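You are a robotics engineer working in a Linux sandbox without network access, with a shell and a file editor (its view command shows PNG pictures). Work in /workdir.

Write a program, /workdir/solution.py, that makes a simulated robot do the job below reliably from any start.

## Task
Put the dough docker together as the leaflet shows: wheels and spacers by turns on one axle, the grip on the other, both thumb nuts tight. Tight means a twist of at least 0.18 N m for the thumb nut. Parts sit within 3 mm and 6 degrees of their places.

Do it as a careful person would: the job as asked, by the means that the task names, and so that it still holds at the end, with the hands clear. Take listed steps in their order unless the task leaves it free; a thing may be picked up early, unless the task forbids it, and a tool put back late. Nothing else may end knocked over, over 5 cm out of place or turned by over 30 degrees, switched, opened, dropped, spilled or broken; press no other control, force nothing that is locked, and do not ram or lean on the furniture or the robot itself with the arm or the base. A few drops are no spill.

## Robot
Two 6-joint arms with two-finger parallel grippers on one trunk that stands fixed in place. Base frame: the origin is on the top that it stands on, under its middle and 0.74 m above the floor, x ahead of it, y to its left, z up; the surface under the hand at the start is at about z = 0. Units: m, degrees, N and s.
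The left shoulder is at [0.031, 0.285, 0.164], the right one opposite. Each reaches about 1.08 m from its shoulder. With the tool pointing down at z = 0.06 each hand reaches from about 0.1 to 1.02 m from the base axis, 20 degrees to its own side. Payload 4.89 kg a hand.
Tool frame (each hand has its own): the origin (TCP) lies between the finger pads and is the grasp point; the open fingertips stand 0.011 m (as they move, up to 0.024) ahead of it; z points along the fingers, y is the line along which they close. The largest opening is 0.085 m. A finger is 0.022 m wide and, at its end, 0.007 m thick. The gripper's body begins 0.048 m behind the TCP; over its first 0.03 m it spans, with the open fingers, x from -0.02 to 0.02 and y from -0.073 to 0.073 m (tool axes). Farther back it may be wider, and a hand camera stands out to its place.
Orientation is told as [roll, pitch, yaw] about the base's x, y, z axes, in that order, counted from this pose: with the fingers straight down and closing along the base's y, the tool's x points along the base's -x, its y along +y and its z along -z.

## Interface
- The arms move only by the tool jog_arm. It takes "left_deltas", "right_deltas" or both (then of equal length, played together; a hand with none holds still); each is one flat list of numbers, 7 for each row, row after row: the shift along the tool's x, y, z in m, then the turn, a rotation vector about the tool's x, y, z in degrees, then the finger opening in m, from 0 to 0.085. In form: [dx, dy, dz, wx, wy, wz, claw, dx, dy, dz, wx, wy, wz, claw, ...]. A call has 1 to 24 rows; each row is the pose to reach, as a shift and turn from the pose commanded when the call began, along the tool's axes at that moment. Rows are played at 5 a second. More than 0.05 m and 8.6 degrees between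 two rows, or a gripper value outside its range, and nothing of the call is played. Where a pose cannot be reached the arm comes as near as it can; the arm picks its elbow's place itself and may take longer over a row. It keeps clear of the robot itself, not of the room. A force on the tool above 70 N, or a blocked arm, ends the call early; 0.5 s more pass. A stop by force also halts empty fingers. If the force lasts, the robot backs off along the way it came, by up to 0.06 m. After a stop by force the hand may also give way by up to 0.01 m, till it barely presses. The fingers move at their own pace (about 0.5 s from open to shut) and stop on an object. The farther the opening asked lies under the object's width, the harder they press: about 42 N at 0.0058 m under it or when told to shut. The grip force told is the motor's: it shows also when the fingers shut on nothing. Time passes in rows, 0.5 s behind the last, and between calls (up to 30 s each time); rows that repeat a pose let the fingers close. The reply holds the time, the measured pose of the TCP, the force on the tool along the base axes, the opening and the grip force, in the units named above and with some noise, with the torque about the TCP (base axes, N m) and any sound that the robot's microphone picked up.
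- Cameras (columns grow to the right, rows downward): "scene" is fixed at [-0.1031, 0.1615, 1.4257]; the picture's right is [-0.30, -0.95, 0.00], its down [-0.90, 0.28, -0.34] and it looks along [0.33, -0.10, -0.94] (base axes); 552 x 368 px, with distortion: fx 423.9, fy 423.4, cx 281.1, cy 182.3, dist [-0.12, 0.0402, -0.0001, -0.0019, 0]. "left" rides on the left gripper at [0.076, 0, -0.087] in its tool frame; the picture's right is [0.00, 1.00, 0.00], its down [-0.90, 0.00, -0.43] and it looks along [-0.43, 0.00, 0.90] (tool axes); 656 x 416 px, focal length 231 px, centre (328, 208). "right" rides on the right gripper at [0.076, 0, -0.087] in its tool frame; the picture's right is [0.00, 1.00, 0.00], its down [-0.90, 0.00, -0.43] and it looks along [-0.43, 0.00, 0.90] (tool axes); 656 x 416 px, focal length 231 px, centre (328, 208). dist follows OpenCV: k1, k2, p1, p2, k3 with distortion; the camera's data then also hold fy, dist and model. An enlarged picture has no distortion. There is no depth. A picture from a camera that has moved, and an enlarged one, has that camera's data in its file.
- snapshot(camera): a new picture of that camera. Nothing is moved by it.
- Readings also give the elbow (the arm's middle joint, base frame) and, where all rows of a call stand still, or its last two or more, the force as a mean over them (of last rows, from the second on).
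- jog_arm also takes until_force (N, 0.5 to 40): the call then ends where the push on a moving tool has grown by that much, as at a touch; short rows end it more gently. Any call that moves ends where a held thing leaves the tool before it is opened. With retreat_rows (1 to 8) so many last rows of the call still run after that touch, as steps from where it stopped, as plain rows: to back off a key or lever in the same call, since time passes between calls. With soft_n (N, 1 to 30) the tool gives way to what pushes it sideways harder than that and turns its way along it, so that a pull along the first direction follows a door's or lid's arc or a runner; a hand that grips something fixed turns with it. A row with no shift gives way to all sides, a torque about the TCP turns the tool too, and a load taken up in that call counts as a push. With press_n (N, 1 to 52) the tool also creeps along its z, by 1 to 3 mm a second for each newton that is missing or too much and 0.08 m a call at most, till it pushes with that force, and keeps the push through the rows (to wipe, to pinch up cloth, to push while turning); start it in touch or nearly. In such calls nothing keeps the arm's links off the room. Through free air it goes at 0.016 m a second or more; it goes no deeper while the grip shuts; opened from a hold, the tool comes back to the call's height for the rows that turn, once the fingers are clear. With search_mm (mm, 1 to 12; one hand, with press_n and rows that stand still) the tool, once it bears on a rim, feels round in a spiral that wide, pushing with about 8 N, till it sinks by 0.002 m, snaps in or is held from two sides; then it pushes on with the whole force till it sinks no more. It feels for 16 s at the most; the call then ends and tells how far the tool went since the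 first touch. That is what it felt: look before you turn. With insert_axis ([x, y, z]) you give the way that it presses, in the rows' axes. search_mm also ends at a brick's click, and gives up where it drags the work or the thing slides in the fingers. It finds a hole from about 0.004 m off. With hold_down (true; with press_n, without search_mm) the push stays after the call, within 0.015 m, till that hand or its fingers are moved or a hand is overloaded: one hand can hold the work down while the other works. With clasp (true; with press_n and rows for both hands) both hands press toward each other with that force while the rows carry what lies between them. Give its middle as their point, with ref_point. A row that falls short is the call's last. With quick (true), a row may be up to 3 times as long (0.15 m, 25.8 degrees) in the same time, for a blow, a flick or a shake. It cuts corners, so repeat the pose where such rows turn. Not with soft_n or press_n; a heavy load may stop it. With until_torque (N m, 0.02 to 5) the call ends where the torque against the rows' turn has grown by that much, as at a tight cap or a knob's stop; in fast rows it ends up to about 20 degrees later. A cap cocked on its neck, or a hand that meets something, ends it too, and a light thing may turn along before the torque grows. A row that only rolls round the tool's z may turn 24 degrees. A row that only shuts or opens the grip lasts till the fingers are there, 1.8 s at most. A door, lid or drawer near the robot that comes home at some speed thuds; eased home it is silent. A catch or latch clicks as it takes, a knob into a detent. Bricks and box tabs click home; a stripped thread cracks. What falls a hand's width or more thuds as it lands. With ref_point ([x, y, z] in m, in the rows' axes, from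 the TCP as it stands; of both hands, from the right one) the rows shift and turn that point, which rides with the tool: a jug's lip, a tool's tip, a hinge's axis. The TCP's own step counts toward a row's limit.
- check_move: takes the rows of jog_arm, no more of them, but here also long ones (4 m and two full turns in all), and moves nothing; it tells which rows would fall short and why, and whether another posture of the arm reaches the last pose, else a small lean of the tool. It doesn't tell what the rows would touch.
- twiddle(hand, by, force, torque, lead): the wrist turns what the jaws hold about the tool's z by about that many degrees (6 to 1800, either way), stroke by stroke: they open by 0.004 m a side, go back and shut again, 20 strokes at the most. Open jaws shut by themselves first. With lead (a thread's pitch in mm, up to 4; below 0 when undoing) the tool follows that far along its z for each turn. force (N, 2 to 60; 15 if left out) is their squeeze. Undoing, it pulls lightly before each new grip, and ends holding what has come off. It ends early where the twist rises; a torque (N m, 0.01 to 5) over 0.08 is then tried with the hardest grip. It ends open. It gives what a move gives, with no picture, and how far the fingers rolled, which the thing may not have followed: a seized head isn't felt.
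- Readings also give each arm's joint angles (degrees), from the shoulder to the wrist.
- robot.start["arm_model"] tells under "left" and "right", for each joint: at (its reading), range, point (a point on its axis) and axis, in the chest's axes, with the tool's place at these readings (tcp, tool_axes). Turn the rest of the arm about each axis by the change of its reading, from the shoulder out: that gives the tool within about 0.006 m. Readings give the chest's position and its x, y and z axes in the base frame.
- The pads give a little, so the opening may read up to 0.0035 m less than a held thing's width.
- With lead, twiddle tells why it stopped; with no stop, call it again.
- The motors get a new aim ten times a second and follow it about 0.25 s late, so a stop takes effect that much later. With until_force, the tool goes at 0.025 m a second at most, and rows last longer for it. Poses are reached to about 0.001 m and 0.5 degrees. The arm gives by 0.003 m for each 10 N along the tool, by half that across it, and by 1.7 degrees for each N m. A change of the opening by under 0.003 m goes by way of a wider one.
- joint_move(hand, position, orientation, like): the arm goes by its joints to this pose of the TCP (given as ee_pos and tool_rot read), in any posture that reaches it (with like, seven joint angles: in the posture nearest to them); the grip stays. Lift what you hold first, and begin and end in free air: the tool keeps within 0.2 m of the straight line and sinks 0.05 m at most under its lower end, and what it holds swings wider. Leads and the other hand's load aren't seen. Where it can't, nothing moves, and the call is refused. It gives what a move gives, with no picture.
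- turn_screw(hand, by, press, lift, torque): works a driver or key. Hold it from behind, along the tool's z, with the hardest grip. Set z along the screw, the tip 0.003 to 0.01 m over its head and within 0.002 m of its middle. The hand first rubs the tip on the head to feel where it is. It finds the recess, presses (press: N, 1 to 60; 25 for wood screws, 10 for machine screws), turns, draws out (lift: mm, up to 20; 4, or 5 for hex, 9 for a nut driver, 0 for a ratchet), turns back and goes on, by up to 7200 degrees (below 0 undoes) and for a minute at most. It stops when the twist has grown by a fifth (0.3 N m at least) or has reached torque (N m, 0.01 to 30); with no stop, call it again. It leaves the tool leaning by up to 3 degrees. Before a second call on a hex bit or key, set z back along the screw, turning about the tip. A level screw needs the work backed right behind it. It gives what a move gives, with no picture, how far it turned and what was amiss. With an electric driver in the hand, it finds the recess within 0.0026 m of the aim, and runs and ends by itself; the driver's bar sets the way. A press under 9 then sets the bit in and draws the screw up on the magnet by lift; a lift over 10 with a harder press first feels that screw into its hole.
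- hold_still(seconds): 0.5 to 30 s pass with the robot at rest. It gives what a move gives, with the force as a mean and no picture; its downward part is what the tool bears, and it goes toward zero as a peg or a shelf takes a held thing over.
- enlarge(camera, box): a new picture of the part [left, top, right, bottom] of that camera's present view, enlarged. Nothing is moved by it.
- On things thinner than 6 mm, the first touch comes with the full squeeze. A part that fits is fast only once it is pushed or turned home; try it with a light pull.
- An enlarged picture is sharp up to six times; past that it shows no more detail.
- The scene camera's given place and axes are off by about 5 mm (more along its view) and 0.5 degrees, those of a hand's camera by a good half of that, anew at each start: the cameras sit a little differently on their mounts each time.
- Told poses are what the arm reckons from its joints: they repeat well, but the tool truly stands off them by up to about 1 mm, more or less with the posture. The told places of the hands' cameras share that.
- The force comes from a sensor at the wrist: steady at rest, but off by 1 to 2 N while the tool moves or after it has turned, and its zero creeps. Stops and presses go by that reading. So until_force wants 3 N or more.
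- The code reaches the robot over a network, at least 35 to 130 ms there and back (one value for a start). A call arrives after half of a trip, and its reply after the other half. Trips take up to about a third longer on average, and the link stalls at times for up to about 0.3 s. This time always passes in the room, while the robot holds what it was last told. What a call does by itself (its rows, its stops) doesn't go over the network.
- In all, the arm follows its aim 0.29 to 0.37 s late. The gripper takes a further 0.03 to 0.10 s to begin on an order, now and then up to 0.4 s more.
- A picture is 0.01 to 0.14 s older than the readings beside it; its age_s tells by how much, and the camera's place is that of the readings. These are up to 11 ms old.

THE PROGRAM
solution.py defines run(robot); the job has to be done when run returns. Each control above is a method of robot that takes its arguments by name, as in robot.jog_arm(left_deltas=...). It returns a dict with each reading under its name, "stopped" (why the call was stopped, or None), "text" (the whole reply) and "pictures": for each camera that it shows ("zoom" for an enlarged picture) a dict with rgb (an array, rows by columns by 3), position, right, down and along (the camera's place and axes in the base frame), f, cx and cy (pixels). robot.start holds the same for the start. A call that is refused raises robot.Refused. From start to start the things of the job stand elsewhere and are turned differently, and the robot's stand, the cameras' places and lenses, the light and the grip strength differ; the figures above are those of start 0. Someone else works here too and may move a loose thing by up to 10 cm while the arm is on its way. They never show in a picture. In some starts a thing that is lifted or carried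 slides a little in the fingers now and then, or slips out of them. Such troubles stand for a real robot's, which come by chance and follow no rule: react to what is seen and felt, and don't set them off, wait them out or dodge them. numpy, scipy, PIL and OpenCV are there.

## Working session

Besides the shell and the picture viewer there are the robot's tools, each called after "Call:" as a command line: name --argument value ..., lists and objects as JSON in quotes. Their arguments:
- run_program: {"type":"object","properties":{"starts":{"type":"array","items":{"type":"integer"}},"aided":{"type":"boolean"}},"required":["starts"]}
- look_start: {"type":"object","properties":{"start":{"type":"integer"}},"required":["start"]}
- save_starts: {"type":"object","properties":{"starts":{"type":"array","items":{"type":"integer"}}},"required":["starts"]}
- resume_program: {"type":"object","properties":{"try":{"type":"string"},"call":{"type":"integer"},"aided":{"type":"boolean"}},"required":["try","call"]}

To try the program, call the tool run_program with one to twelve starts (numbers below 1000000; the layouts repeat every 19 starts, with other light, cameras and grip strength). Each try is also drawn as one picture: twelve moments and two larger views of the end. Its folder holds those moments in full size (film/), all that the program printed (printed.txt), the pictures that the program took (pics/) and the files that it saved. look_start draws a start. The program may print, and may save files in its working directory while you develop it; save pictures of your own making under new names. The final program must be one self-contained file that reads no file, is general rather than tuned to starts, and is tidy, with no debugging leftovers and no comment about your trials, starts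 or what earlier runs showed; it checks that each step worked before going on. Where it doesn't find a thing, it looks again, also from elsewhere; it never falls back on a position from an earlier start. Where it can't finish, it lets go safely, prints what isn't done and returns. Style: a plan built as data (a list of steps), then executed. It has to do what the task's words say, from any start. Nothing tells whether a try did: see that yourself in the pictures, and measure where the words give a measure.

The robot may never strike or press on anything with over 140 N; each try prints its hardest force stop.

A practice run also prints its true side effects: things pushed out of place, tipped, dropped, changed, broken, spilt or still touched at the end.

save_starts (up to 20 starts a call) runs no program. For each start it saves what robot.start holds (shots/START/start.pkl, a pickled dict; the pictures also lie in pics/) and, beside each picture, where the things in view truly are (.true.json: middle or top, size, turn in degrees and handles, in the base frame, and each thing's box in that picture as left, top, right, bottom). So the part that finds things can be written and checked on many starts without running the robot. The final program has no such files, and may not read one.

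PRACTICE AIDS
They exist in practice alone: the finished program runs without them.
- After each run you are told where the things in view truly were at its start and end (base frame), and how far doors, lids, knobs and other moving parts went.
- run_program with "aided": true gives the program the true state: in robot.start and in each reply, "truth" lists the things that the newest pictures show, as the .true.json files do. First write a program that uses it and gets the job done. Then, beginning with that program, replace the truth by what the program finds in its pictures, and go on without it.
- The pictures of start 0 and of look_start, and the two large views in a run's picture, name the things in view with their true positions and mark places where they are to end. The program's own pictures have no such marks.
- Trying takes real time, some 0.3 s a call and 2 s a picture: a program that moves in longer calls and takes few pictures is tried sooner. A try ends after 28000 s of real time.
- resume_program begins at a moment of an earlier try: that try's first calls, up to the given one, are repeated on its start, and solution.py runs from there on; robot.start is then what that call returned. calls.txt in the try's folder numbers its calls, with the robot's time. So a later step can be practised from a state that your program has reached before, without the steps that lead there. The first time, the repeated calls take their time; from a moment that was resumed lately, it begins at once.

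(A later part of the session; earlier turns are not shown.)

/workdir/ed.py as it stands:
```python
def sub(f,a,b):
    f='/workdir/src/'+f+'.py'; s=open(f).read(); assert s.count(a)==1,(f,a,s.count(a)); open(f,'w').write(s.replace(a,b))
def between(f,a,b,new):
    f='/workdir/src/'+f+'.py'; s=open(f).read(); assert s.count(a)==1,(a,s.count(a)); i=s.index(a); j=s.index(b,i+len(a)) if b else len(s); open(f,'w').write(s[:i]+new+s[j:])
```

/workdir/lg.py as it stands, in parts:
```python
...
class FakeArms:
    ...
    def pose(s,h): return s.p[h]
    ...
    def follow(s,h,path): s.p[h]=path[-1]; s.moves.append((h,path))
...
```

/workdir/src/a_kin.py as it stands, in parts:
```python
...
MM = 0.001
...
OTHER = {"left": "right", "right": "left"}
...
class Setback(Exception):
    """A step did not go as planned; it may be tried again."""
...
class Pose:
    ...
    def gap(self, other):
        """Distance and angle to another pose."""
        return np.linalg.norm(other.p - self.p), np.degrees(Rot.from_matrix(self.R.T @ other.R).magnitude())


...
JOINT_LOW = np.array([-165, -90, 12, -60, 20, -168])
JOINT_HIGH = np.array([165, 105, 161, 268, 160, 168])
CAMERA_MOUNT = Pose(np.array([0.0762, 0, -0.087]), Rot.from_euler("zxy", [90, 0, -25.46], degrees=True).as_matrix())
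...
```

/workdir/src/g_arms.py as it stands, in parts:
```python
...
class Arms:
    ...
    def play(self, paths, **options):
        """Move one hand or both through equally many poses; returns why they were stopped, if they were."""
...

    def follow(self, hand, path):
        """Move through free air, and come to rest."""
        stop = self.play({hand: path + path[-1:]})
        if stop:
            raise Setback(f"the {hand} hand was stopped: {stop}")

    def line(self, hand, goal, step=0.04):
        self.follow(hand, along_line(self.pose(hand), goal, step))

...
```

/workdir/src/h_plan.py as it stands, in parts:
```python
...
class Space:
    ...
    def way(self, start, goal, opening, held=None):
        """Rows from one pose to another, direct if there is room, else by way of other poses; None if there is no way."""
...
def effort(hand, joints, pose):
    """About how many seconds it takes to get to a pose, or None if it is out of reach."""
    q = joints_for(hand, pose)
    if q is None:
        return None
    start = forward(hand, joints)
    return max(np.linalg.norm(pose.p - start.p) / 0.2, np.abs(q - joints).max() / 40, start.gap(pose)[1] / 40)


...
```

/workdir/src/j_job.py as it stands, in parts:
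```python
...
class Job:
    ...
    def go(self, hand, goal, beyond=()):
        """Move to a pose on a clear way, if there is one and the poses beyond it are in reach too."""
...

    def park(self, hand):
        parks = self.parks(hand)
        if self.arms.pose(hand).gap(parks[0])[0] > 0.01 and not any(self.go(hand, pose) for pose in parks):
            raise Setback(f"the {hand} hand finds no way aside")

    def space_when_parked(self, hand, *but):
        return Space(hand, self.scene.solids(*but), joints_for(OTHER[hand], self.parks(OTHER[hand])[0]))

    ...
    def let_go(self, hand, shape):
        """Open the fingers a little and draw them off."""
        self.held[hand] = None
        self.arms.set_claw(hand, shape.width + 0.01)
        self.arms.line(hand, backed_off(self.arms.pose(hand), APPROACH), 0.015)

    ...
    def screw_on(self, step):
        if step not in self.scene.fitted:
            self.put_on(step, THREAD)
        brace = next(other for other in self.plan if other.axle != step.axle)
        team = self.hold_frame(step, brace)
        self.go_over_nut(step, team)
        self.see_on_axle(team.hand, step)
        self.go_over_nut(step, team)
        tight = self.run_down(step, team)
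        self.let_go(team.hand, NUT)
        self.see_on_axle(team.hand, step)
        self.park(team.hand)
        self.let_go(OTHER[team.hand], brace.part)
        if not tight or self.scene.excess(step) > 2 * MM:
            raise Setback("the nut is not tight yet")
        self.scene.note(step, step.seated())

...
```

```bash
cd /workdir && cat src/k_run.py src/x_dev.py; cat lg.py dv.py; cat t6.py t11.py t12.py; free -m; nproc
```

```text
# ---------------------------------------------------------------- the plan

TRIES = 6


def build_plan():
    """The leaflet's steps, in its order."""
    plan, height = [], BASE_TOP
    for part in (WHEEL, SPACER) * 3 + (WHEEL,):
        plan.append(Step("slide_on", part, "wheel axle", height))
        height += part.height
    plan += [Step("slide_on", GRIP, "grip axle", BASE_TOP), Step("slide_on", PLATE, "axles", SHOULDER)]
    return plan + [Step("screw_on", NUT, axle, SHOULDER + PLATE.height) for axle in AXLES]


def carry_out(job, step, robot):
    """Try a step till it has worked; returns whether it has."""
    for attempt in range(TRIES):
        try:
            if attempt:
                job.withdraw()
            if job.stale:
                job.survey(step)
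            getattr(job, step.action)(step)
            return True
        except (Setback, robot.Refused) as trouble:
            print(f"{step}: {trouble}")
            job.stale |= isinstance(trouble, Lost)
    return False


def run(robot):
    plan = build_plan()
    job, todo = Job(robot, plan), list(plan)
    while todo and carry_out(job, todo[0], robot):
        print(f"done, {todo.pop(0)}")
    try:
        job.finish()
    except (Setback, robot.Refused) as trouble:
        print(f"the hands could not be moved aside: {trouble}")
    for step in todo:
        print(f"NOT done, {step}")


# ======== development only
import pickle, time, traceback, base64, zlib, sys
np.set_printoptions(suppress=True, linewidth=200, precision=1)
DEV = dict(calls=0, log=[], states={}, robot=None, truth=[], clock=0.0)
SHAPES = dict(wheel=WHEEL, spacer=SPACER, nut=NUT, grip=GRIP, plate=PLATE, frame=FRAME, board=BOARD, peg=PEG_BOARD)
TRUE_NAMES = {'wheel': 'spiked wheel', 'spacer': 'spacer', 'nut': 'thumb nut', 'grip': 'wooden grip', 'side plate': 'side plate', 'frame': 'docker frame', 'docker': 'docker frame'}
import builtins
def say(*a):
    with open('log.txt', 'a') as f: builtins.print(f"[{DEV['calls']} {DEV['clock']:.0f}s]", *a, file=f)
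def told(*a):
    say('>>>', *a)
    if not str(a[0]).startswith('done'): builtins.print(DEV['calls'], *a)
class Counted:
    def __init__(s, r): s.r = r; s.start = r.start; s.Refused = r.Refused
    def __getattr__(s, k):
        f = getattr(s.r, k)
        def g(**kw):
            DEV['calls'] += 1
            out = f(**kw); DEV['clock'] = out.get('clock', DEV['clock'])
            if out.get('truth'): DEV['truth'] = out['truth']
            for key in out:
                if 'sound' in key or 'hear' in key or 'microph' in key: say('SOUND', key, out[key])
            if k == 'check_move' and any('fall short' in key and val for key, val in out.items()): say('CHECK', out['text'][:600])
            if out.get('stopped') and 'until_force' not in kw and 'until_torque' not in kw: say('STOP', out['stopped'][:150])
            return out
        return g
def plain(x):
    if isinstance(x, Pose): return ('Pose', x.p, x.R)
    if isinstance(x, Thing): return ('Thing', plain(x.shape), plain(x.pose))
    if isinstance(x, Shape): return ('Shape', next((k for k, v in SHAPES.items() if v is x), 'docker'))
    if isinstance(x, Box): return ('Box', plain(x.pose), x.low, x.high)
    if isinstance(x, Cylinder): return ('Cylinder', plain(x.pose), x.radius, x.low, x.high)
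    if isinstance(x, View): return ('View', DEV.setdefault('ids', {}).get(id(x.rgb)), x.focus, x.centre, plain(x.tool), plain(x.mount), x.opening, plain(x.screens))
    if isinstance(x, (list, tuple)): return ('list', [plain(v) for v in x])
    if isinstance(x, dict): return ('dict', [(plain(k), plain(v)) for k, v in x.items()])
    return ('raw', x)
def unplain(x, pics=None):
    k = x[0]; u = lambda v: unplain(v, pics)
    if k == 'Pose': return Pose(x[1], x[2])
    if k == 'Thing': return Thing(u(x[1]), u(x[2]))
    if k == 'Shape': return SHAPES.get(x[1], FRAME)
    if k == 'Box': return Box(u(x[1]), x[2], x[3])
    if k == 'Cylinder': return Cylinder(u(x[1]), *x[2:])
    if k == 'View':
        v = View(dict(rgb=pics(x[1]), f=x[2], cx=x[3][0] + .5, cy=x[3][1] + .5), u(x[4]), u(x[5]), x[6]); v.screens = u(x[7]); v.call = x[1]; return v
    if k == 'list': return [u(v) for v in x[1]]
    if k == 'dict': return {(tuple(u(a)) if a[0] == 'list' else u(a)): u(b) for a, b in x[1]}
    return x[1]
def off_truth(thing):
    T = [t for t in DEV['truth'] if t['name'] == TRUE_NAMES.get(thing.shape.name)]
    if not T: return ''
    p = thing.pose.p + (0.0625 * UP if thing.shape.stands else 0)
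    t = min(T, key=lambda t: np.linalg.norm(p - t['centre']))
    return f"err {(p - t['centre']) * 1000} ttilt {t['tilt']}"
def tell(thing): return f"{thing.shape.name} {thing.pose.p * 1000} tilt {angle(thing.axis, UP):.0f} yaw {bearing(thing.pose.R[:, 0]):.1f}"
def record(kind, **kw):
    job = DEV.get('job')
    DEV['log'].append(dict(kind=kind, call=DEV['calls'], truth=DEV['truth'], fitted=plain(list(job.scene.fitted.values()) if job and job.scene else []), **{k: plain(v) for k, v in kw.items()}))
def hook(owner, name, after):
    f = owner[name] if isinstance(owner, dict) else getattr(owner, name)
    def g(*a, **k):
        out = f(*a, **k); after(out, *a, **k); return out
    if isinstance(owner, dict): owner[name] = g
    else: setattr(owner, name, g)
def h_view(v, *a, **k):
    DEV.setdefault('keep', []).append(v.rgb); DEV.setdefault('ids', {})[id(v.rgb)] = DEV['calls']
def h_stock(sure, scene, views, wanted):
    record('stock', views=views, things=[*scene.boards, *([scene.docker] if scene.docker else []), *scene.loose], furniture=scene.furniture)
    say('stock', sure, ' '.join(f"{t.shape.name[:2]}({t.pose.p[0]*1000:.0f},{t.pose.p[1]*1000:.0f},{t.pose.p[2]*1000:.0f})" for t in [scene.docker, *scene.loose] if t))
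def h_inspect(views, job, hand, part):
    solids = job.scene.solids(part); record('inspect', views=views, thing=part, solids=solids)
    say('inspect', hand, tell(part), f'm {match(part, views, solids):.2f}', off_truth(part))
def h_docker(ok, scene, views, covers=(), ends=()):
    d = scene.docker; solids = scene.solids(d) + list(covers); record('docker', views=views, thing=d, solids=solids)
    say('docker', len(views), d.pose.p * 1000, f'yaw {bearing(d.pose.R[:, 0]):.1f} n {len(views[-1].outline(d, solids)[0])} m {match(d, views[-1:], solids):.2f}', off_truth(d))
def h_hand(out, held, view):
    record('hand', views=[view.at_hand()], thing=out[0], before=held, solids=[])
    say('in hand', 'shift', (out[0].pose.p - held.pose.p) * 1000, 'turn', Rot.from_matrix(out[0].pose.R @ held.pose.R.T).as_rotvec(degrees=True), f'm {out[1]:.2f}')
def h_axle(out, part, views, solids):
    record('axle', views=views, thing=out[0], before=part, solids=solids)
    say('on axle', (out[0].pose.p - part.pose.p) * 1000, f'tilt {angle(out[0].axis, UP):.1f} m {out[1]:.2f}')
def h_take(hand, job, step):
    say('took', hand, f'lean {angle(job.held[hand].axis, -UP):.0f} from vertical {angle(job.taken.tool.R[:, 2], -UP):.0f} opening {job.arms.opening(hand)*1000:.1f} grip {job.arms.read(hand, "grasp_force")}')
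def h_feel(touch, arms, hand, goal, *a):
    job = DEV['job']; held = job.held[hand]
    if held:
        P = arms.pose(hand) @ held.pose
        say(f'felt down to {(P.p[2] - held.shape.height / 2)*1000:.1f} short', (arms.pose(hand).p - goal.p) * 1000, 'F', arms.read(hand, 'ft_force'), 'touch' if touch else '')
    elif touch: say('felt something', (arms.pose(hand).p - goal.p) * 1000, 'F', arms.read(hand, 'ft_force'))
def h_search(_, arms, hand):
    held = DEV['job'].held[hand]; P = arms.pose(hand) @ held.pose
    say(f'SEARCH to {(P.p[2] - held.shape.height / 2)*1000:.1f}', P.p * 1000, 'F', arms.read(hand, 'ft_force'), {k: v for k, v in arms.readings.items() if not k.startswith(('left_', 'right_', 'chest', 'text', 'pictures', 'truth'))})
def h_team(team, job, step, brace):
    h = OTHER[team.hand]; say('team', team.hand, team.first_yaw, team.last_yaw, 'hold', team.hold.p * 1000, f'v {angle(team.hold.R[:, 2], -UP):.0f} open {job.arms.opening(h)*1000:.1f} F', job.arms.read(h, 'ft_force'))
def snapshot_state(job):
    s = job.scene
    return dict(furniture=plain(s.furniture), boards=plain(s.boards), loose=plain(s.loose), docker=plain(s.docker.pose), fitted=plain({job.plan.index(k): v for k, v in s.fitted.items()}), mount=plain(job.arms.mount), claw=dict(job.arms.claw), offsets={h: list(v) for h, v in job.arms.offsets.items()})
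RESUME = None
def install():
    globals()['print'] = told
    hook(Arms, 'view', h_view); hook(Scene, 'take_stock', h_stock); hook(Job, 'inspect', h_inspect); hook(Scene, 'track', h_docker)
    hook(globals(), 'locate_in_hand', h_hand); hook(globals(), 'locate_on_axle', h_axle); hook(Job, 'take', h_take); hook(Arms, 'feel', h_feel); hook(Arms, 'search', h_search); hook(Job, 'hold_frame', h_team)
    def h_init(_, job, robot, plan):
        DEV['job'] = job
        if RESUME:
            st = pickle.loads(zlib.decompress(base64.b64decode(RESUME))); s = job.scene = Scene([]); DEV['calls'] += st['call']
            s.furniture, s.boards, s.loose, s.fitted = (unplain(st[k]) for k in ('furniture', 'boards', 'loose', 'fitted'))
            s.fitted = {plan[k]: v for k, v in s.fitted.items()}; s.docker = Thing(assembled(s.fitted.values()), unplain(st['docker']))
            job.arms.mount = unplain(st['mount']); job.arms.claw = st['claw']; job.arms.offsets = st['offsets']; job.stale = False
            job.arms.robot.start = dict(pictures={h: dict(rgb=np.zeros((416, 656, 3)), f=st['focus'][h]) for h in HANDS})
        DEV['done'] = DEV['first'] = st['done'] if RESUME else 0
    hook(Job, '__init__', h_init)
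    def h_step(ok, job, step, robot):
        if ok:
            DEV['done'] += 1
            DEV['states'][DEV['done']] = dict(snapshot_state(job), call=DEV['calls'], done=DEV['done'], focus={h: job.arms.robot.start['pictures'][h]['f'] for h in HANDS})
    hook(globals(), 'carry_out', h_step)
    inner = carry_out
    def limited(job, step, robot):
        k = job.plan.index(step)
        if k < DEV['first']: return True
        if STEPS and k >= DEV['first'] + STEPS: raise SystemExit
        return inner(job, step, robot)
    globals()['carry_out'] = limited
    def h_roll(stop, arms, hand, degrees, **k):
        if True:
            P = arms.pose(hand); say(f"roll {degrees:.0f}", 'other F', arms.read(OTHER[hand], 'ft_force'), P.p * 1000, f'yaw {bearing(-P.R[:, 0]):.1f} F', arms.read(hand, 'ft_force'), 'T', (arms.read(hand, 'ft_torque') * 100).round(), f'open {arms.opening(hand)*1000:.1f}', 'STOP' if stop else '',
              [(t['name'][:2], t['centre'], t['yaw']) for t in DEV['truth'] if t['name'] == 'docker frame' or (t['name'] == 'thumb nut' and np.linalg.norm(P.p - t['centre']) < .04)] or '')
    hook(Arms, 'roll', h_roll)
    def h_wring(ok, job, hand, sweep, zero):
        say('WRUNG', ok, f'{job.arms.twist(hand) - zero:.2f}')
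        if OVER and ok and DEV['done'] == 10 and sweep > 120 and int(job.arms.robot.start['left_ee_pos'][0] * 1e4) % 3 == 0:
            out = []
            for _ in range(20):
                job.arms.roll(hand, 3); out.append(round(job.arms.twist(hand) - zero, 2))
                out += [v for k, v in job.arms.readings.items() if 'sound' in k or 'hear' in k]
            told('OVER', *out)
    hook(Job, 'wring', h_wring)
OVER = True
STEPS = None
final_run = run
def run(robot):
    install(); t = time.time()
    try: final_run(Counted(robot))
    except SystemExit: pass
    except Exception: told(traceback.format_exc())
    told(f'end after {DEV.get("done")} steps; sim {DEV["clock"]:.0f} cpu {time.process_time():.0f} real {time.time() - t:.0f}')
    pickle.dump(dict(log=DEV['log'], states=DEV['states']), open('dev.pkl', 'wb'))
from dv import *
def picture(run):
    calls=[int(l.split()[0]) for l in open(run+'/calls.txt') if 'snapshot' in l or 'enlarge' in l]
    files=sorted((f for f in glob.glob(run+'/pics/*.png') if '/000_' not in f),key=lambda f:int(f.split('/')[-1].split('_')[0]))
    table=dict(zip(calls[::-1],files[::-1]))
    def get(call): return cv2.imread(table[call])[:,:,::-1].copy()
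    get.table=table
    return get
def entries(run): return pickle.load(open(run+'/dev.pkl','rb'))['log']
def opened(run,e):
    pics=picture(run); o={k:(unplain(v,pics) if isinstance(v,tuple) else v) for k,v in e.items()}
    if e['kind']=='docker': o['thing'].shape=assembled(o['fitted'])
    return o
def rawview(run,call,like):
    pic=json.load(open(glob.glob(f'{run}/pics/{call:03d}_*.json')[0])); return pic
def tile(v,things,solids,text,w=490):
    im=draw(v,things,solids,scale=w/v.rgb.shape[1],text=text); return cv2.resize(im,(w,int(w*416/656)))
if __name__=='__main__':
    ims=[]
    for a in sys.argv[1:]:
        run,calls=a.split(':'); run=glob.glob('runs/'+run.replace('_','_start'))[0]; L=entries(run)
        for c in eval('['+calls+']'):
            E=[e for e in L if e['call']==c]
            if not E: im=cv2.resize(picture(run)(c)[:,:,::-1],(490,310),interpolation=cv2.INTER_AREA); cv2.putText(im,f'{run[-2:]} {c} raw',(3,14),0,.45,(0,255,255)); ims.append(im)
            for e in E:
                o=opened(run,e); v=o['views'][-1]
                ims.append(tile(v,[o['thing']],o['solids'],f"{run[-2:]} {c} {e['kind']} n{len(v.outline(o['thing'],o['solids'])[0])} m{match(o['thing'],[v],o['solids']):.2f}"))
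    sheet(ims,3)
def view_at(run,call,like):
    f=picture(run).table[call]; pic=json.load(open(f[:-3]+'json')); pic['rgb']=cv2.imread(f)[:,:,::-1].copy()
    j0=json.load(open(picture(run).table[like.call][:-3]+'json')); off=like.tool.p-(Pose(np.array(j0['position']),cam_axes(j0))@CAMERA_MOUNT.inverse()).p
    return View(pic,(Pose(np.array(pic['position']),cam_axes(pic))@CAMERA_MOUNT.inverse()).shifted(off),like.mount,like.opening)
class FakeArms:
    def __init__(s,poses): s.p=dict(poses); s.claw={h:WIDE for h in HANDS}; s.moves=[]
    def joints(s,h): return joints_for(h,s.p[h],10)
    def pose(s,h): return s.p[h]
    def reaches(s,h,poses): return True
    def follow(s,h,path): s.p[h]=path[-1]; s.moves.append((h,path))
def job_at(run,k,poses={}):
    st=pickle.load(open(run+'/dev.pkl','rb'))['states'][k]; job=Job.__new__(Job); job.plan=plan=build_plan(); s=job.scene=Scene([])
    s.furniture,s.boards,s.loose,s.fitted=(unplain(st[k]) for k in ('furniture','boards','loose','fitted'))
    s.fitted={plan[k]:v for k,v in s.fitted.items()}; s.docker=Thing(assembled(s.fitted.values()),unplain(st['docker']))
    job.arms=FakeArms({h:poses.get(h) or pose_of(h,*PARKS[0]) for h in HANDS}); job.held=dict.fromkeys(HANDS); job.failed=job.tried=[]
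    return job
def tool_at(run,call):
    pic=json.load(open(picture(run).table[call][:-3]+'json')); return Pose(np.array(pic['position']),cam_axes(pic))@CAMERA_MOUNT.inverse()
import pickle,sys,time,glob,json
for f in sorted(glob.glob('/workdir/src/[a-x]_*.py')): exec(compile(open(f).read(),f,'exec'))
np.set_printoptions(suppress=True,linewidth=170,precision=2)
def cam_axes(pic): return Rot.from_matrix(np.array([pic['right'],pic['down'],pic['along']]).T).as_matrix()
def mkview(s,mount=CAMERA_MOUNT):
    return View(s['pic'],Pose(s['pose'][0],cam_axes(s['pic'])@CAMERA_MOUNT.R.T),mount,s['opening'])
def draw(view,things,solids=(),scale=1,crop=None,text=''):
    im=cv2.resize(view.rgb[:,:,::-1],None,fx=scale,fy=scale,interpolation=cv2.INTER_CUBIC)
    for t in things:
        _,px,n=view.outline(t,solids)
        for p in px: cv2.circle(im,tuple(np.round(((p+.5)*scale-.5)*16).astype(int).tolist()),14,(0,255,0),-1,cv2.LINE_AA,4)
    if crop is not None:
        c=(view.project(things[0].pose.p if crop is True else crop)+.5)*scale; r=things[0].shape.size*1.35/view.grain(things[0].pose.p)*scale
        k=320/(2*r); im=cv2.warpAffine(im,np.array([[k,0,160-k*c[0]],[0,k,160-k*c[1]]]),(320,320),flags=cv2.INTER_CUBIC if k>1 else cv2.INTER_AREA)
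    cv2.putText(im,text,(3,14),0,.45,(0,255,255)); return im
def sheet(ims,cols,out='tmp/m1.png'):
    ims=list(ims)
    while len(ims)%cols: ims.append(ims[0]*0)
    cv2.imwrite(out,np.vstack([np.hstack(ims[k:k+cols]) for k in range(0,len(ims),cols)]))
def load(run, tags=('survey','cal')):
    S=pickle.load(open(run+'/views.pkl','rb')); out={}
    for s in S:
        if s['pic']['rgb'].ndim<3: s['pic']['rgb']=cv2.imdecode(s['pic']['rgb'],1)
    for h in HANDS:
        mine=[s for s in S if s['hand']==h]
        cal=[s for s in mine if s['tag'] in tags]
        off=np.mean([s['pic']['position']-s['pose'][0]-cam_axes(s['pic'])@CAMERA_MOUNT.R.T@CAMERA_MOUNT.p for s in (cal or mine)],axis=0) if mine else 0
        for s in mine:
            R=cam_axes(s['pic'])@CAMERA_MOUNT.R.T
            s['view']=View(s['pic'],Pose(s['pic']['position']-off-R@CAMERA_MOUNT.p,R),CAMERA_MOUNT,s['opening'])
        if cal:
            m,pts=calibrate([s['view'] for s in cal]); out[h]=(m,pts)
            for s in mine: s['view'].mount=m
    return S,out
NAMES={'spiked wheel':WHEEL,'spacer':SPACER,'thumb nut':NUT,'wooden grip':GRIP,'side plate':PLATE,'docker frame':FRAME,'drying board':BOARD}
def from_truth(T):
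    out=[]
    for t in T:
        sh=NAMES.get(t['name'])
        if sh is None: continue
        c=np.array(t['centre'],float)
        if sh in (FRAME,BOARD): c[2]=0
        th=Thing(sh,upright(c,t['yaw'])); th.tilt=t['tilt']; out.append(th)
    return out
def truth_of(start): return json.load(open(f'/workdir/shots/{start%19}/pics/000_scene.true.json'))
def leaflet_solids(T):
    L=[t for t in T if 'leaflet' in t['name']][0]
    P=upright(at_height(L['centre'],0),L['yaw']+90)
    slope=np.degrees(np.arctan2(.265,.193))
    return [Box(P@Pose(np.array([-.0965,0,0]),turn([0,1,0],-slope)),(0,-.21,-.1),(.33,.21,0)),Box(P,(.0965,-2,0),(1,2,2))]
def true_world(T):
    things=from_truth(T)
    boards=[t for t in things if t.shape is BOARD]
    for b in boards:
        if b.pose.p[1]<0: b.shape=PEG_BOARD
        b.pose=b.pose@upright([0,0,0],0)
    return things
import os
def cached(run):
    f='/workdir/tmp/'+run.replace('/','_')+'.cal'
    if os.path.exists(f):
        c=pickle.load(open(f,'rb')); S,_=load(run,tags=())
        for h in HANDS:
            cal=[s for s in S if s['hand']==h]
            for s in cal: s['view'].mount=Pose(*c[h][0])
        return S,{h:(Pose(*c[h][0]),c[h][1]) for h in HANDS}
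    S,c=load(run); pickle.dump({h:((m.p,m.R),p) for h,(m,p) in c.items()},open(f,'wb')); return S,c
RUNS=['runs/011_start38']+sorted(glob.glob('runs/012_*'))
from dv import *
# offline: choose / grasps / settings on surveyed layouts
class FA:
    def __init__(s): s.q={h:joints_for(h,pose_of(h,*PARKS[0])) for h in HANDS}; s.claw={h:WIDE for h in HANDS}
    def joints(s,h): return s.q[h]
    def pose(s,h): return forward(h,s.q[h])
def world(n):
    T=truth_of(n)['things']; sc=Scene(leaflet_solids(T)); W=from_truth(T)
    for t in W:
        if t.tilt>5 and t.tilt<170:
            if t.shape is GRIP: t.pose=Pose(t.pose.p,turn(UP,90)@t.pose.R@turn([0,1,0],90))
            elif t.shape is WHEEL:
                b=min([w for w in W if w.shape is BOARD],key=lambda w:np.linalg.norm(w.pose.p-t.pose.p)); l=b.pose.into(t.pose.p)[:2]/[.1,.125]; k=np.argmax(abs(l)); out=b.pose.R[:,k]*np.sign(l[k])
                t.pose=Pose(t.pose.p,turn(np.cross(UP,out),t.tilt)@t.pose.R)
            else: t.pose=Pose(t.pose.p+.0005*UP,turn(UP,90 if t.tilt>80 else 154 if t.shape is SPACER else 0)@t.pose.R@turn([0,1,0],t.tilt))
    sc.docker=[t for t in W if t.shape is FRAME][0]; sc.loose=[t for t in W if not t.shape.stands]
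    sc.boards=with_rails([t for t in W if t.shape is BOARD],[t for t in W if t.shape is PLATE][0].pose.p)
    return sc
if __name__=='__main__':
  for n in eval(sys.argv[1]):
    job=Job.__new__(Job); job.arms=FA(); job.scene=world(n); job.failed=[]; job.held=dict.fromkeys(HANDS); out=[]; t=time.time()
    for step in build_plan():
        if not any(t.shape is step.part for t in job.scene.loose): continue
        h,part=job.choose(step); g=next(job.grasps_for(h,part,step),None); pre=''
        if not g:
            spots=free_spots(job.scene.solids(part),part.shape)
            g0=next(job.grasps(h,part,lambda *g: layings(*g,spots)),None)
            if g0:
                _,tool=next(layings(job.space_when_parked(h,part),job.arms.joints(h),g0,spots)); pre=f'RELAY{h[0]} {part.pose.p[:2]*1000} v{angle(g0.tool.R[:,2],-UP):.0f} '
                part.pose=(tool@g0.held.pose).shifted(-.002*UP); h,part=job.choose(step); g=next(job.grasps_for(h,part,step),None)
        job.scene.loose.remove(part)
        if g:
            sp=job.space_when_parked(h); c2,(pl,low)=next(settings(sp,job.arms.joints(h),g.held,job.scene.place(step),step.seat)); l,v=angle(g.held.axis,-UP),angle(g.tool.R[:,2],-UP)
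            out.append(pre+f"{part.shape.name[:2]}{h[0].upper()}"+(f" l{l:.0f} v{v:.0f} d{(low-step.seat)*1000:.0f} x{g.held.pose.p[0]*1000:.0f}" if l+v>1 else '')+(' narrow' if g.opening<HOLDS[part.shape].opening else ''))
        else: out.append(pre+f'{part.shape.name} NONE {part.pose.p*1000}')
        job.scene.note(step,step.seated())
        if 0: out.append('roll '+'/'.join(str(np.subtract(*longest_roll(job.space_when_parked(hh),at_height(job.scene.place(step).p,.143),.036))) for hh in HANDS))
    print(n,' | '.join(out),f'{time.time()-t:.0f}s',flush=True)
from t6 import *
for n in eval(sys.argv[1]):
    rng=np.random.default_rng(n)
    job=Job.__new__(Job); job.arms=FA(); job.scene=world(n%19); job.scene.loose=[t for t in job.scene.loose if t.shape is NUT][:1]; plan=build_plan()
    if n>=19:
        for k in range(100):
            d=job.scene.docker; P=upright(d.pose.p+[*rng.normal(0,.015,2),0],bearing(d.pose.R[:,0])+rng.normal(0,20))
            if gap_to_solids(np.array([[*P.out([x,0,.021]),.02] for x in (-.055,0,.05)]),job.scene.solids(d))>0: d.pose=P; break
    for step in plan[:9]: job.scene.note(step,step.seated())
    out=[]; t=time.time()
    for step,other in ((plan[9],plan[7]),(plan[10],plan[0])):
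        job.scene.note(step,step.seated(.006))
        spaces={h:job.space_when_parked(h) for h in HANDS}; worker={h:job.space_when_parked(h,job.scene.docker) for h in HANDS}
        point=at_height(job.scene.place(step).p,.145)
        job.scene.note(step,None); spaces={h:job.space_when_parked(h) for h in HANDS};job.scene.note(step,step.seated(.006))
        for k,team in enumerate(first(teamworks(spaces,job.arms.q,point,job.scene.place(other).p,other.part),12)):
            h=OTHER[team.hand]
            w=job.space_when_parked(h).way(job.arms.pose(h),backed_off(team.hold,APPROACH),HOLDS[other.part].opening)
            w2=any(Space(team.hand,job.scene.solids(),joints_for(h,team.hold)).way(job.arms.pose(team.hand),Pose(point+.048*UP,tool_down(y)),.04) for y in np.linspace(team.first_yaw,team.last_yaw,4))
            if w and w2:
                out.append(f"#{k} {team.hand} {team.first_yaw-team.last_yaw} z{team.hold.p[2]*1000:.0f} v{angle(team.hold.R[:,2],-UP):.0f}{'' if team.hold.R[2,0]>0 else 'D'} a{angle(at_height(team.hold.R[:,2],0),at_height(point-job.scene.place(other).p,0)):.0f}"); break
            elif w: out.append('w2!')
        else: out.append('NONE')
        job.scene.note(step,step.seated())
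    print(n,job.scene.docker.pose.p[:2],' | '.join(out),f'{time.time()-t:.0f}s',flush=True)
from t6 import *
# offline: dropped parts in odd poses
rng=np.random.default_rng(int(sys.argv[1])); kind=sys.argv[2]
for n in range(int(sys.argv[3])):
    job=Job.__new__(Job); job.arms=FA(); job.scene=sc=world(int(rng.integers(19))); job.failed=[]; job.held=dict.fromkeys(HANDS); t=time.time()
    shape,tilt,z={'nu':(NUT,180,.008),'ns':(NUT,90,.0134),'n6':(NUT,55,.0118),'pl':(PLATE,0,.0025),'sp':(SPACER,90,.011),'gr':(GRIP,90,.015),'wh':(WHEEL,0,.008)}[kind]
    plan=build_plan(); step=[s for s in plan if s.part is shape][-1]
    for s in plan[:plan.index(step)]:
        sc.note(s,s.seated()); sc.loose=[p for p in sc.loose if p.shape is not s.part]
    sc.loose=[p for p in sc.loose if p.shape is not shape]
    while True:
        xy=np.array([rng.uniform(.15,.42),rng.uniform(-.25,.25),0]); R=turn(UP,rng.uniform(0,360))@turn([0,1,0],tilt)
        pts=np.array([[x,y,0] for x in np.linspace(-.068,.068,7) for y in (-.02,0,.02)]) if shape is PLATE else np.array([[x,y,0] for x in np.linspace(-.052,.052,7) for y in (-.015,0,.015)]) if shape is GRIP else np.array(SPIKES)*shape.size
        pts=pts@turn(UP,bearing(R[:,2] if shape is GRIP else R[:,0])).T
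        ok=[g for g in (0,.012) if np.all(np.abs(np.min([s.distance(xy+pts+(g+.002)*UP) for s in sc.solids()],axis=0)-.002)<1e-4)]
        if ok: break
    part=Thing(shape,Pose(xy+(ok[0]+z)*UP,R)); sc.loose.append(part); out=f'{part.pose.p*1000} '
    for k in range(4):
        h,part=job.choose(step); g=next(job.grasps_for(h,part,step),None)
        if g: out+=f'OK {h} l{angle(g.held.axis,-UP):.0f} v{angle(g.tool.R[:,2],-UP):.0f}'; break
        spots=free_spots(sc.solids(part),shape)
        g0=next(job.grasps(h,part,lambda *g: layings(*g,spots)),None)
        if not g0: out+='NONE'; break
        _,tool=next(layings(job.space_when_parked(h,part),job.arms.joints(h),g0,spots)); part.pose=(tool@g0.held.pose).shifted(-.002*UP)
        out+=f'relay v{angle(g0.tool.R[:,2],-UP):.0f}->v{angle(tool.R[:,2],-UP):.0f} tilt {angle(part.axis,UP):.0f}; '
    print(kind,out,f'{time.time()-t:.0f}s',flush=True)
               total        used        free      shared  buff/cache   available
Mem:            3984         330        3691          13         175        3654
Swap:              0           0           0
2
```

```bash
cd /workdir && ls runs | tail -20; cat runs/019_start104/printed.txt | head -30; grep -v "roll " runs/019_start104/log.txt | tail -40 | cut -c1-260
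```

```text
014_start75
014_start76
015_start58
016_start58
017_start58
018_start58
019_start100
019_start101
019_start102
019_start103
019_start104
019_start106
019_start111
019_start113
019_start95
019_start96
019_start97
019_start99
020_start102
021_start111
394 screw on: nut, wheel axle, 114 mm up: the right hand finds no way aside
397 screw on: nut, wheel axle, 114 mm up: the right hand finds no way aside
398 screw on: nut, wheel axle, 114 mm up: the right hand finds no way aside
398 screw on: nut, wheel axle, 114 mm up: the right hand finds no way aside
398 screw on: nut, wheel axle, 114 mm up: the right hand finds no way aside
398 screw on: nut, wheel axle, 114 mm up: the right hand finds no way aside
404 NOT done, screw on: nut, wheel axle, 114 mm up
404 NOT done, screw on: nut, grip axle, 114 mm up
404 end after 9 steps; sim 745 cpu 316 real 2365
[250 359s] docker 1 [157.3  59.4  -0.9] yaw -13.5 n 229 m 0.77 err [-0.7 -0.6 -1.4] ttilt 0
[253 362s] in hand shift [-0.  -0.4 -0.9] turn [ 0.4 -0.1 -0.3] m 0.67
[254 362s] docker 2 [157.4  59.4  -0.7] yaw -13.6 n 211 m 0.60 err [-0.6 -0.6 -1.2] ttilt 0
[258 375s] felt down to 5.8 short [-0.1  0.1  1.8] F [ 0.1 -0.2  0.4] touch
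[261 378s] docker 1 [157.4  59.5  -0.6] yaw -13.5 n 235 m 0.65 err [-0.6 -0.5 -1.1] ttilt 0
[261 378s] on axle [0.1 0.2 0.8] tilt 0.3 m 0.69
[261 378s] >>> done, slide on: grip, grip axle, 5 mm up
[268 385s] inspect right side plate [ 434.1 -109.1   28.5] tilt 0 yaw -85.8 m 0.73 err [0.1 0.9 1.5] ttilt 0
[276 396s] took right lean 0 from vertical 0 opening 40.0 grip 28.2
[279 402s] docker 1 [157.2  59.5   0.1] yaw -13.2 n 223 m 0.72 err [-0.8 -0.5 -0.4] ttilt 0
[282 405s] in hand shift [-0.  -0.2  0.7] turn [ 0.  -0.1 -0.2] m 0.66
[283 405s] docker 2 [157.2  59.5   0.1] yaw -13.2 n 17 m 0.49 err [-0.8 -0.5 -0.4] ttilt 0
[286 413s] felt down to 109.4 short [-0.1  0.3  1.4] F [-0.8 -1.4  3.6] 
[289 416s] docker 1 [157.2  59.5   0.1] yaw -13.2 n 43 m 0.42 err [-0.8 -0.5 -0.4] ttilt 0
[289 416s] on axle [0.4 0.6 0.7] tilt 1.2 m 0.87
[289 416s] >>> done, slide on: side plate, axles, 109 mm up
[296 422s] inspect right nut [ 334.5 -124.8   20.3] tilt 0 yaw 33.1 m 0.96 err [-0.5  0.2  0.3] ttilt 0
[304 432s] took right lean 0 from vertical 0 opening 25.9 grip 27.8
[307 436s] docker 1 [157.5  60.2   0.8] yaw -13.4 n 175 m 0.79 err [-0.5  0.2  0.3] ttilt 0
[310 439s] in hand shift [-0.6  0.1  0.5] turn [0.1 1.2 0.2] m 0.97
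[311 439s] docker 2 [157.5  60.3   0.8] yaw -13.4 n 135 m 0.63 err [-0.5  0.3  0.3] ttilt 0
[314 445s] felt down to 123.2 short [-0.3  0.3 10.2] F [-0.9 -0.2 -0.1] touch
[315 462s] SEARCH to 118.9 [110.   71.7 126.9] F [ 1.7 -2.8  6.7] {'stopped': None, 'clock': 462.2, "right joints allow a turn about the tool's z of": [270.0, -70.0], 'the right tool went since the first touch': [-0.0007, -0.0003, -0.004]}
[318 465s] docker 1 [157.2  58.2   1.1] yaw -16.1 n 138 m 0.71 err [-0.8  0.2  0.6] ttilt 0
[318 465s] on axle [-0.6 -0.3  3.3] tilt 0.5 m 0.69
[327 513s] team right 232 -96 hold [212.8  44.9  51.4] v 45 open 29.5 F [-0.2 -0.4  0.2]
[332 535s] docker 1 [157.2  57.6   0.1] yaw -16.1 n 183 m 0.55 err [-0.8 -0.4 -0.4] ttilt 0
[332 535s] on axle [-0.6  0.1  4.2] tilt 1.5 m 0.64
[391 659s] WRUNG True 0.34
[394 662s] docker 1 [157.5  59.3   1.2] yaw -17.4 n 170 m 0.73 err [-0.5  0.3  0.7] ttilt 0
[394 662s] on axle [-0.4 -0.3 -2.3] tilt 1.3 m 0.68
[394 662s] >>> screw on: nut, wheel axle, 114 mm up: the right hand finds no way aside
[397 676s] >>> screw on: nut, wheel axle, 114 mm up: the right hand finds no way aside
[398 703s] >>> screw on: nut, wheel axle, 114 mm up: the right hand finds no way aside
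[398 703s] >>> screw on: nut, wheel axle, 114 mm up: the right hand finds no way aside
[398 703s] >>> screw on: nut, wheel axle, 114 mm up: the right hand finds no way aside
[398 703s] >>> screw on: nut, wheel axle, 114 mm up: the right hand finds no way aside
[404 745s] >>> NOT done, screw on: nut, wheel axle, 114 mm up
[404 745s] >>> NOT done, screw on: nut, grip axle, 114 mm up
[404 745s] >>> end after 9 steps; sim 745 cpu 316 real 2365
```

```bash
cd /workdir && grep -v "roll " runs/019_start99/log.txt | tail -32 | cut -c1-260; echo; grep -v "roll " runs/019_start103/log.txt | tail -22 | cut -c1-260; echo; grep -v "roll " runs/019_start113/log.txt | tail -22 | cut -c1-260
```

```text
[175 269s] >>> done, slide on: wheel, wheel axle, 63 mm up
[184 282s] inspect right spacer [118.1 -78.2   7.3] tilt 0 yaw -1.3 m 0.98 err [-0.9 -0.2  0.3] ttilt 0
[192 293s] took right lean 0 from vertical 0 opening 22.1 grip 25.9
[195 298s] docker 1 [444.5  36.5   0.8] yaw 94.8 n 240 m 0.74 err [-0.5  0.5  0.3] ttilt 0
[198 300s] in hand shift [-0.1 -0.6  0.2] turn [ 0.  -1.2  0. ] m 0.94
[199 300s] docker 2 [444.4  36.5   0.7] yaw 94.8 n 232 m 0.69 err [-0.6  0.5  0.2] ttilt 0
[203 309s] felt down to 82.7 short [0.6 0.2 0.1] F [-0.1 -0.1 -0.1] 
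[206 312s] docker 1 [444.2  36.5   1.1] yaw 94.7 n 213 m 0.71 err [-0.8  0.5  0.6] ttilt 0
[206 312s] on axle [ 0.1  0.1 -0.5] tilt 0.4 m 0.88
[206 312s] >>> done, slide on: spacer, wheel axle, 79 mm up
[215 323s] inspect left wheel [207.3 348.5  16.3] tilt 27 yaw 10.1 m 0.81 err [1.3 0.5 0.3] ttilt 27
[223 335s] took left lean 45 from vertical 22 opening 58.8 grip 25.3
[226 340s] docker 1 [445.9  36.4   0.6] yaw 94.9 n 294 m 0.75 err [0.9 0.4 0.1] ttilt 0
[229 343s] in hand shift [ 0.1 -0.2 -0.1] turn [ 0.1  0.1 -0.1] m 0.83
[230 343s] docker 2 [445.9  36.4   0.6] yaw 94.9 n 10 m 0.33 err [0.9 0.4 0.1] ttilt 0
[234 352s] felt down to 92.1 short [ 0.2 -0.2  1.1] F [-0.8  0.   3.8] 
[239 358s] docker 1 [446.   36.1   0.4] yaw 94.9 n 171 m 0.69 err [ 1.   0.1 -0.1] ttilt 0
[239 358s] on axle [0.2 0.2 0.1] tilt 0.7 m 0.66
[239 358s] >>> done, slide on: wheel, wheel axle, 92 mm up
[248 369s] inspect right grip [ 357.1 -223.1   63.8] tilt 0 yaw 60.8 m 0.89 err [ 0.1 -0.1 -0.2] ttilt 0
[256 383s] took right lean 0 from vertical 0 opening 29.5 grip 25.5
[259 387s] docker 1 [444.5  36.5   0.2] yaw 95.0 n 229 m 0.78 err [-0.5  0.5 -0.3] ttilt 0
[262 390s] in hand shift [ 0.9  0.2 -1.2] turn [-0.1 -0.1 -0.4] m 0.82
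[263 390s] docker 2 [444.5  36.6  -0.1] yaw 95.0 n 219 m 0.68 err [-0.5  0.6 -0.6] ttilt 0
[267 403s] felt down to 6.7 short [-0.  -0.   2.7] F [-0.3  0.3  0.4] touch
[270 406s] docker 1 [444.6  36.7   0.3] yaw 94.8 n 237 m 0.64 err [-0.4  0.7 -0.2] ttilt 0
[270 406s] on axle [-0.1 -0.2  0.7] tilt 0.1 m 0.79
[270 406s] >>> done, slide on: grip, grip axle, 5 mm up
[277 412s] inspect right side plate [ 441.1 -152.1   27.2] tilt 0 yaw -89.2 m 0.93 err [ 0.1 -0.1  0.2] ttilt 0
[285 426s] took right lean 0 from vertical 0 opening 0.0 grip 19.2
[287 429s] STOP stopped in row 1 (right hand): the held thing left the tool; the commanded pose is now the measured one
[287 429s] >>> slide on: side plate, axles, 109 mm up: the right hand was stopped: stopped in row 1 (right hand): the held thing left the tool; the commanded pose is now the measured one

[166 258s] >>> done, slide on: wheel, wheel axle, 34 mm up
[175 271s] inspect right spacer [ 122.2 -120.1    6.9] tilt 0 yaw -3.3 m 0.90 err [ 0.2 -0.1 -0.1] ttilt 0
[183 282s] took right lean 0 from vertical 0 opening 20.8 grip 36.7
[186 285s] docker 1 [308.3 -38.1   0.6] yaw -0.4 n 232 m 0.69 err [ 0.3 -0.1  0.1] ttilt 0
[189 288s] in hand shift [-0.7 -0.3 -0.8] turn [-0.4  0.  -0. ] m 0.70
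[190 288s] docker 2 [308.6 -38.1   0.2] yaw -0.3 n 149 m 0.53 err [ 0.6 -0.1 -0.3] ttilt 0
[193 293s] felt down to 106.7 short [-0.3  0.1 53. ] F [ 0.3 -0.5  0.4] touch
[194 316s] SEARCH to 52.4 [259.7 -39.   58.9] F [2.9 0.8 5.4] {'stopped': None, 'clock': 316.1, "right joints allow a turn about the tool's z of": [100.0, -250.0], 'the right tool went since the first touch': [-0.0009, -0.0012, 0.0002]}
[197 319s] docker 1 [307.1 -39.4   0.8] yaw -1.4 n 116 m 0.51 err [ 0.1 -0.4  0.3] ttilt 0
[197 319s] on axle [ 0.2 -0.4 -0.6] tilt 0.3 m 0.70
[197 319s] >>> done, slide on: spacer, wheel axle, 50 mm up
[206 331s] inspect left wheel [338.1 107.1  20. ] tilt 0 yaw 3.9 m 0.87 err [-0.9  0.1 -0. ] ttilt 0
[214 342s] took left lean 0 from vertical 0 opening 57.2 grip 37.1
[217 345s] docker 1 [306.2 -39.2   0.3] yaw -1.3 n 287 m 0.79 err [-0.8 -0.2 -0.2] ttilt 0
[220 347s] in hand shift [ 0.2  0.2 -0.2] turn [ 0.1 -0.   0.1] m 0.72
[221 347s] docker 2 [306.3 -39.3  -0. ] yaw -1.3 n 171 m 0.76 err [-0.7 -0.3 -0.5] ttilt 0
[225 356s] felt down to 62.6 short [0.3 0.1 0.7] F [ 0.2 -0.3  2.4] 
[228 359s] docker 1 [306.7 -39.1   0. ] yaw -1.4 n 95 m 0.76 err [-0.3 -0.1 -0.5] ttilt 0
[228 359s] on axle [ 0.  -0.1 -0.9] tilt 0.8 m 0.57
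[228 359s] >>> done, slide on: wheel, wheel axle, 63 mm up
[237 372s] inspect right spacer [268.8 -93.9  10.5] tilt 91 yaw -12.1 m 0.86 err [-0.2  0.1  0.5] ttilt 90
[245 383s] >>> slide on: spacer, wheel axle, 79 mm up: the fingers did not shut on the spacer

[200 308s] felt down to 61.7 short [ 0.  -0.2 -0.1] F [ 0.2 -0.2 -0.4] 
[203 311s] docker 1 [374.7 160.5   0.7] yaw -47.0 n 116 m 0.74 err [-0.3  0.5  0.2] ttilt 0
[203 311s] on axle [ 0.  -0.3 -0.6] tilt 0.4 m 0.54
[203 311s] >>> done, slide on: wheel, wheel axle, 34 mm up
[212 324s] inspect right spacer [ 173.7 -194.3    6.9] tilt 0 yaw 2.3 m 0.92 err [-0.3 -0.3 -0.1] ttilt 0
[220 336s] took right lean 0 from vertical 0 opening 22.1 grip 25.5
[223 341s] docker 1 [374.9 160.2   1. ] yaw -46.9 n 237 m 0.79 err [-0.1  0.2  0.5] ttilt 0
[226 343s] in hand shift [-0.2 -0.1 -1.4] turn [ 0.1 -1.4  0. ] m 0.92
[227 343s] docker 2 [374.8 160.2   1.2] yaw -46.8 n 227 m 0.69 err [-0.2  0.2  0.7] ttilt 0
[231 353s] felt down to 54.6 short [0.4 0.7 0.9] F [-0.3  0.4 -0.4] 
[234 356s] docker 1 [374.4 160.2   1.6] yaw -46.7 n 179 m 0.73 err [-0.6  0.2  1.1] ttilt 0
[234 356s] on axle [0.  0.2 0. ] tilt 0.2 m 0.86
[234 356s] >>> done, slide on: spacer, wheel axle, 50 mm up
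[245 371s] inspect left wheel [421.7 315.1  20.3] tilt 0 yaw 1.4 m 0.84 err [0.7 0.1 0.3] ttilt 0
[253 383s] took left lean 0 from vertical 0 opening 57.1 grip 25.8
[256 386s] docker 1 [374.9 160.9   1.2] yaw -47.1 n 283 m 0.72 err [-0.1  0.9  0.7] ttilt 0
[259 388s] in hand shift [ 0.4 -0.2 -0.4] turn [ 0.  -0.1  0.1] m 0.63
[260 388s] docker 2 [374.9 160.8   0.4] yaw -47.1 n 227 m 0.75 err [-0.1  0.8 -0.1] ttilt 0
[263 397s] felt down to 63.7 short [-0.3 -0.1  1.7] F [ 1.2 -0.1  0.3] touch
[266 400s] docker 1 [374.5 160.5   0.7] yaw -47.0 n 99 m 0.73 err [-0.5  0.5  0.2] ttilt 0
[266 400s] on axle [-0.   0.2 -0.4] tilt 0.5 m 0.54
[266 400s] >>> done, slide on: wheel, wheel axle, 63 mm up
```

```bash
cd /workdir && cp -r src src_019 && python3 - <<'P'
from ed import *
# 1 arrival
between('g_arms','''    def follow(self, hand, path):''','''    def line(self, hand, goal, step=0.04):''','''    def follow(self, hand, path):
        """Move through free air, and come to rest."""
        stop = self.play({hand: path + path[-1:]})
        if stop or np.any(np.greater(self.pose(hand).gap(path[-1]), (5 * MM, 3))):
            raise Setback(f"the {hand} hand did not arrive: {stop or 'it fell short'}")

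''')
sub('a_kin','JOINT_HIGH = np.array([165, 105, 161,','JOINT_HIGH = np.array([165, 105, 158.5,')
sub('h_plan','''    return max(np.linalg.norm(pose.p - start.p) / 0.2, np.abs(q - joints).max() / 40, start.gap(pose)[1] / 40)
''','''    folded = max(q[2] - 150, 0) / 5  # the elbow is near its end
    return max(np.linalg.norm(pose.p - start.p) / 0.2, np.abs(q - joints).max() / 40, start.gap(pose)[1] / 40) + folded
''')
# 2 parking
between('j_job','''    def park(self, hand):''','''    def space_when_parked''','''    def step_aside(self, hand):
        """Move a hand to its side of the table; returns whether there was a way."""
        parks = self.parks(hand)
        return self.arms.pose(hand).gap(parks[0])[0] < 0.01 or any(self.go(hand, pose) for pose in parks)

    def park(self, hand):
        """Move a hand aside, if need be after the other one."""
        if not (self.step_aside(hand) or self.step_aside(OTHER[hand]) and self.step_aside(hand)):
            raise Setback(f"the {hand} hand finds no way aside")

''')
sub('j_job','''        self.park(team.hand)
        self.let_go(OTHER[team.hand], brace.part)
''','''        self.step_aside(team.hand)
        self.let_go(OTHER[team.hand], brace.part)
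''')
P
cat src/h_plan.py | grep -n "effort(" 
```

```text
110:    return effort(hand, joints_for(hand, start, 10), end)
113:def effort(hand, joints, pose):
157:                seconds = effort(space.hand, joints, pose)
209:            seconds = effort(space.hand, joints, tool) if angle(tool.R[:, 2], -UP) < 62 else None
249:    options = [(effort(space.hand, joints, tool_for(held, place, HOVER)), place) for place in turned]
291:        seconds = effort(OTHER[hand], joints[OTHER[hand]], hold)
329:            seconds = effort(space.hand, joints, tool)
```

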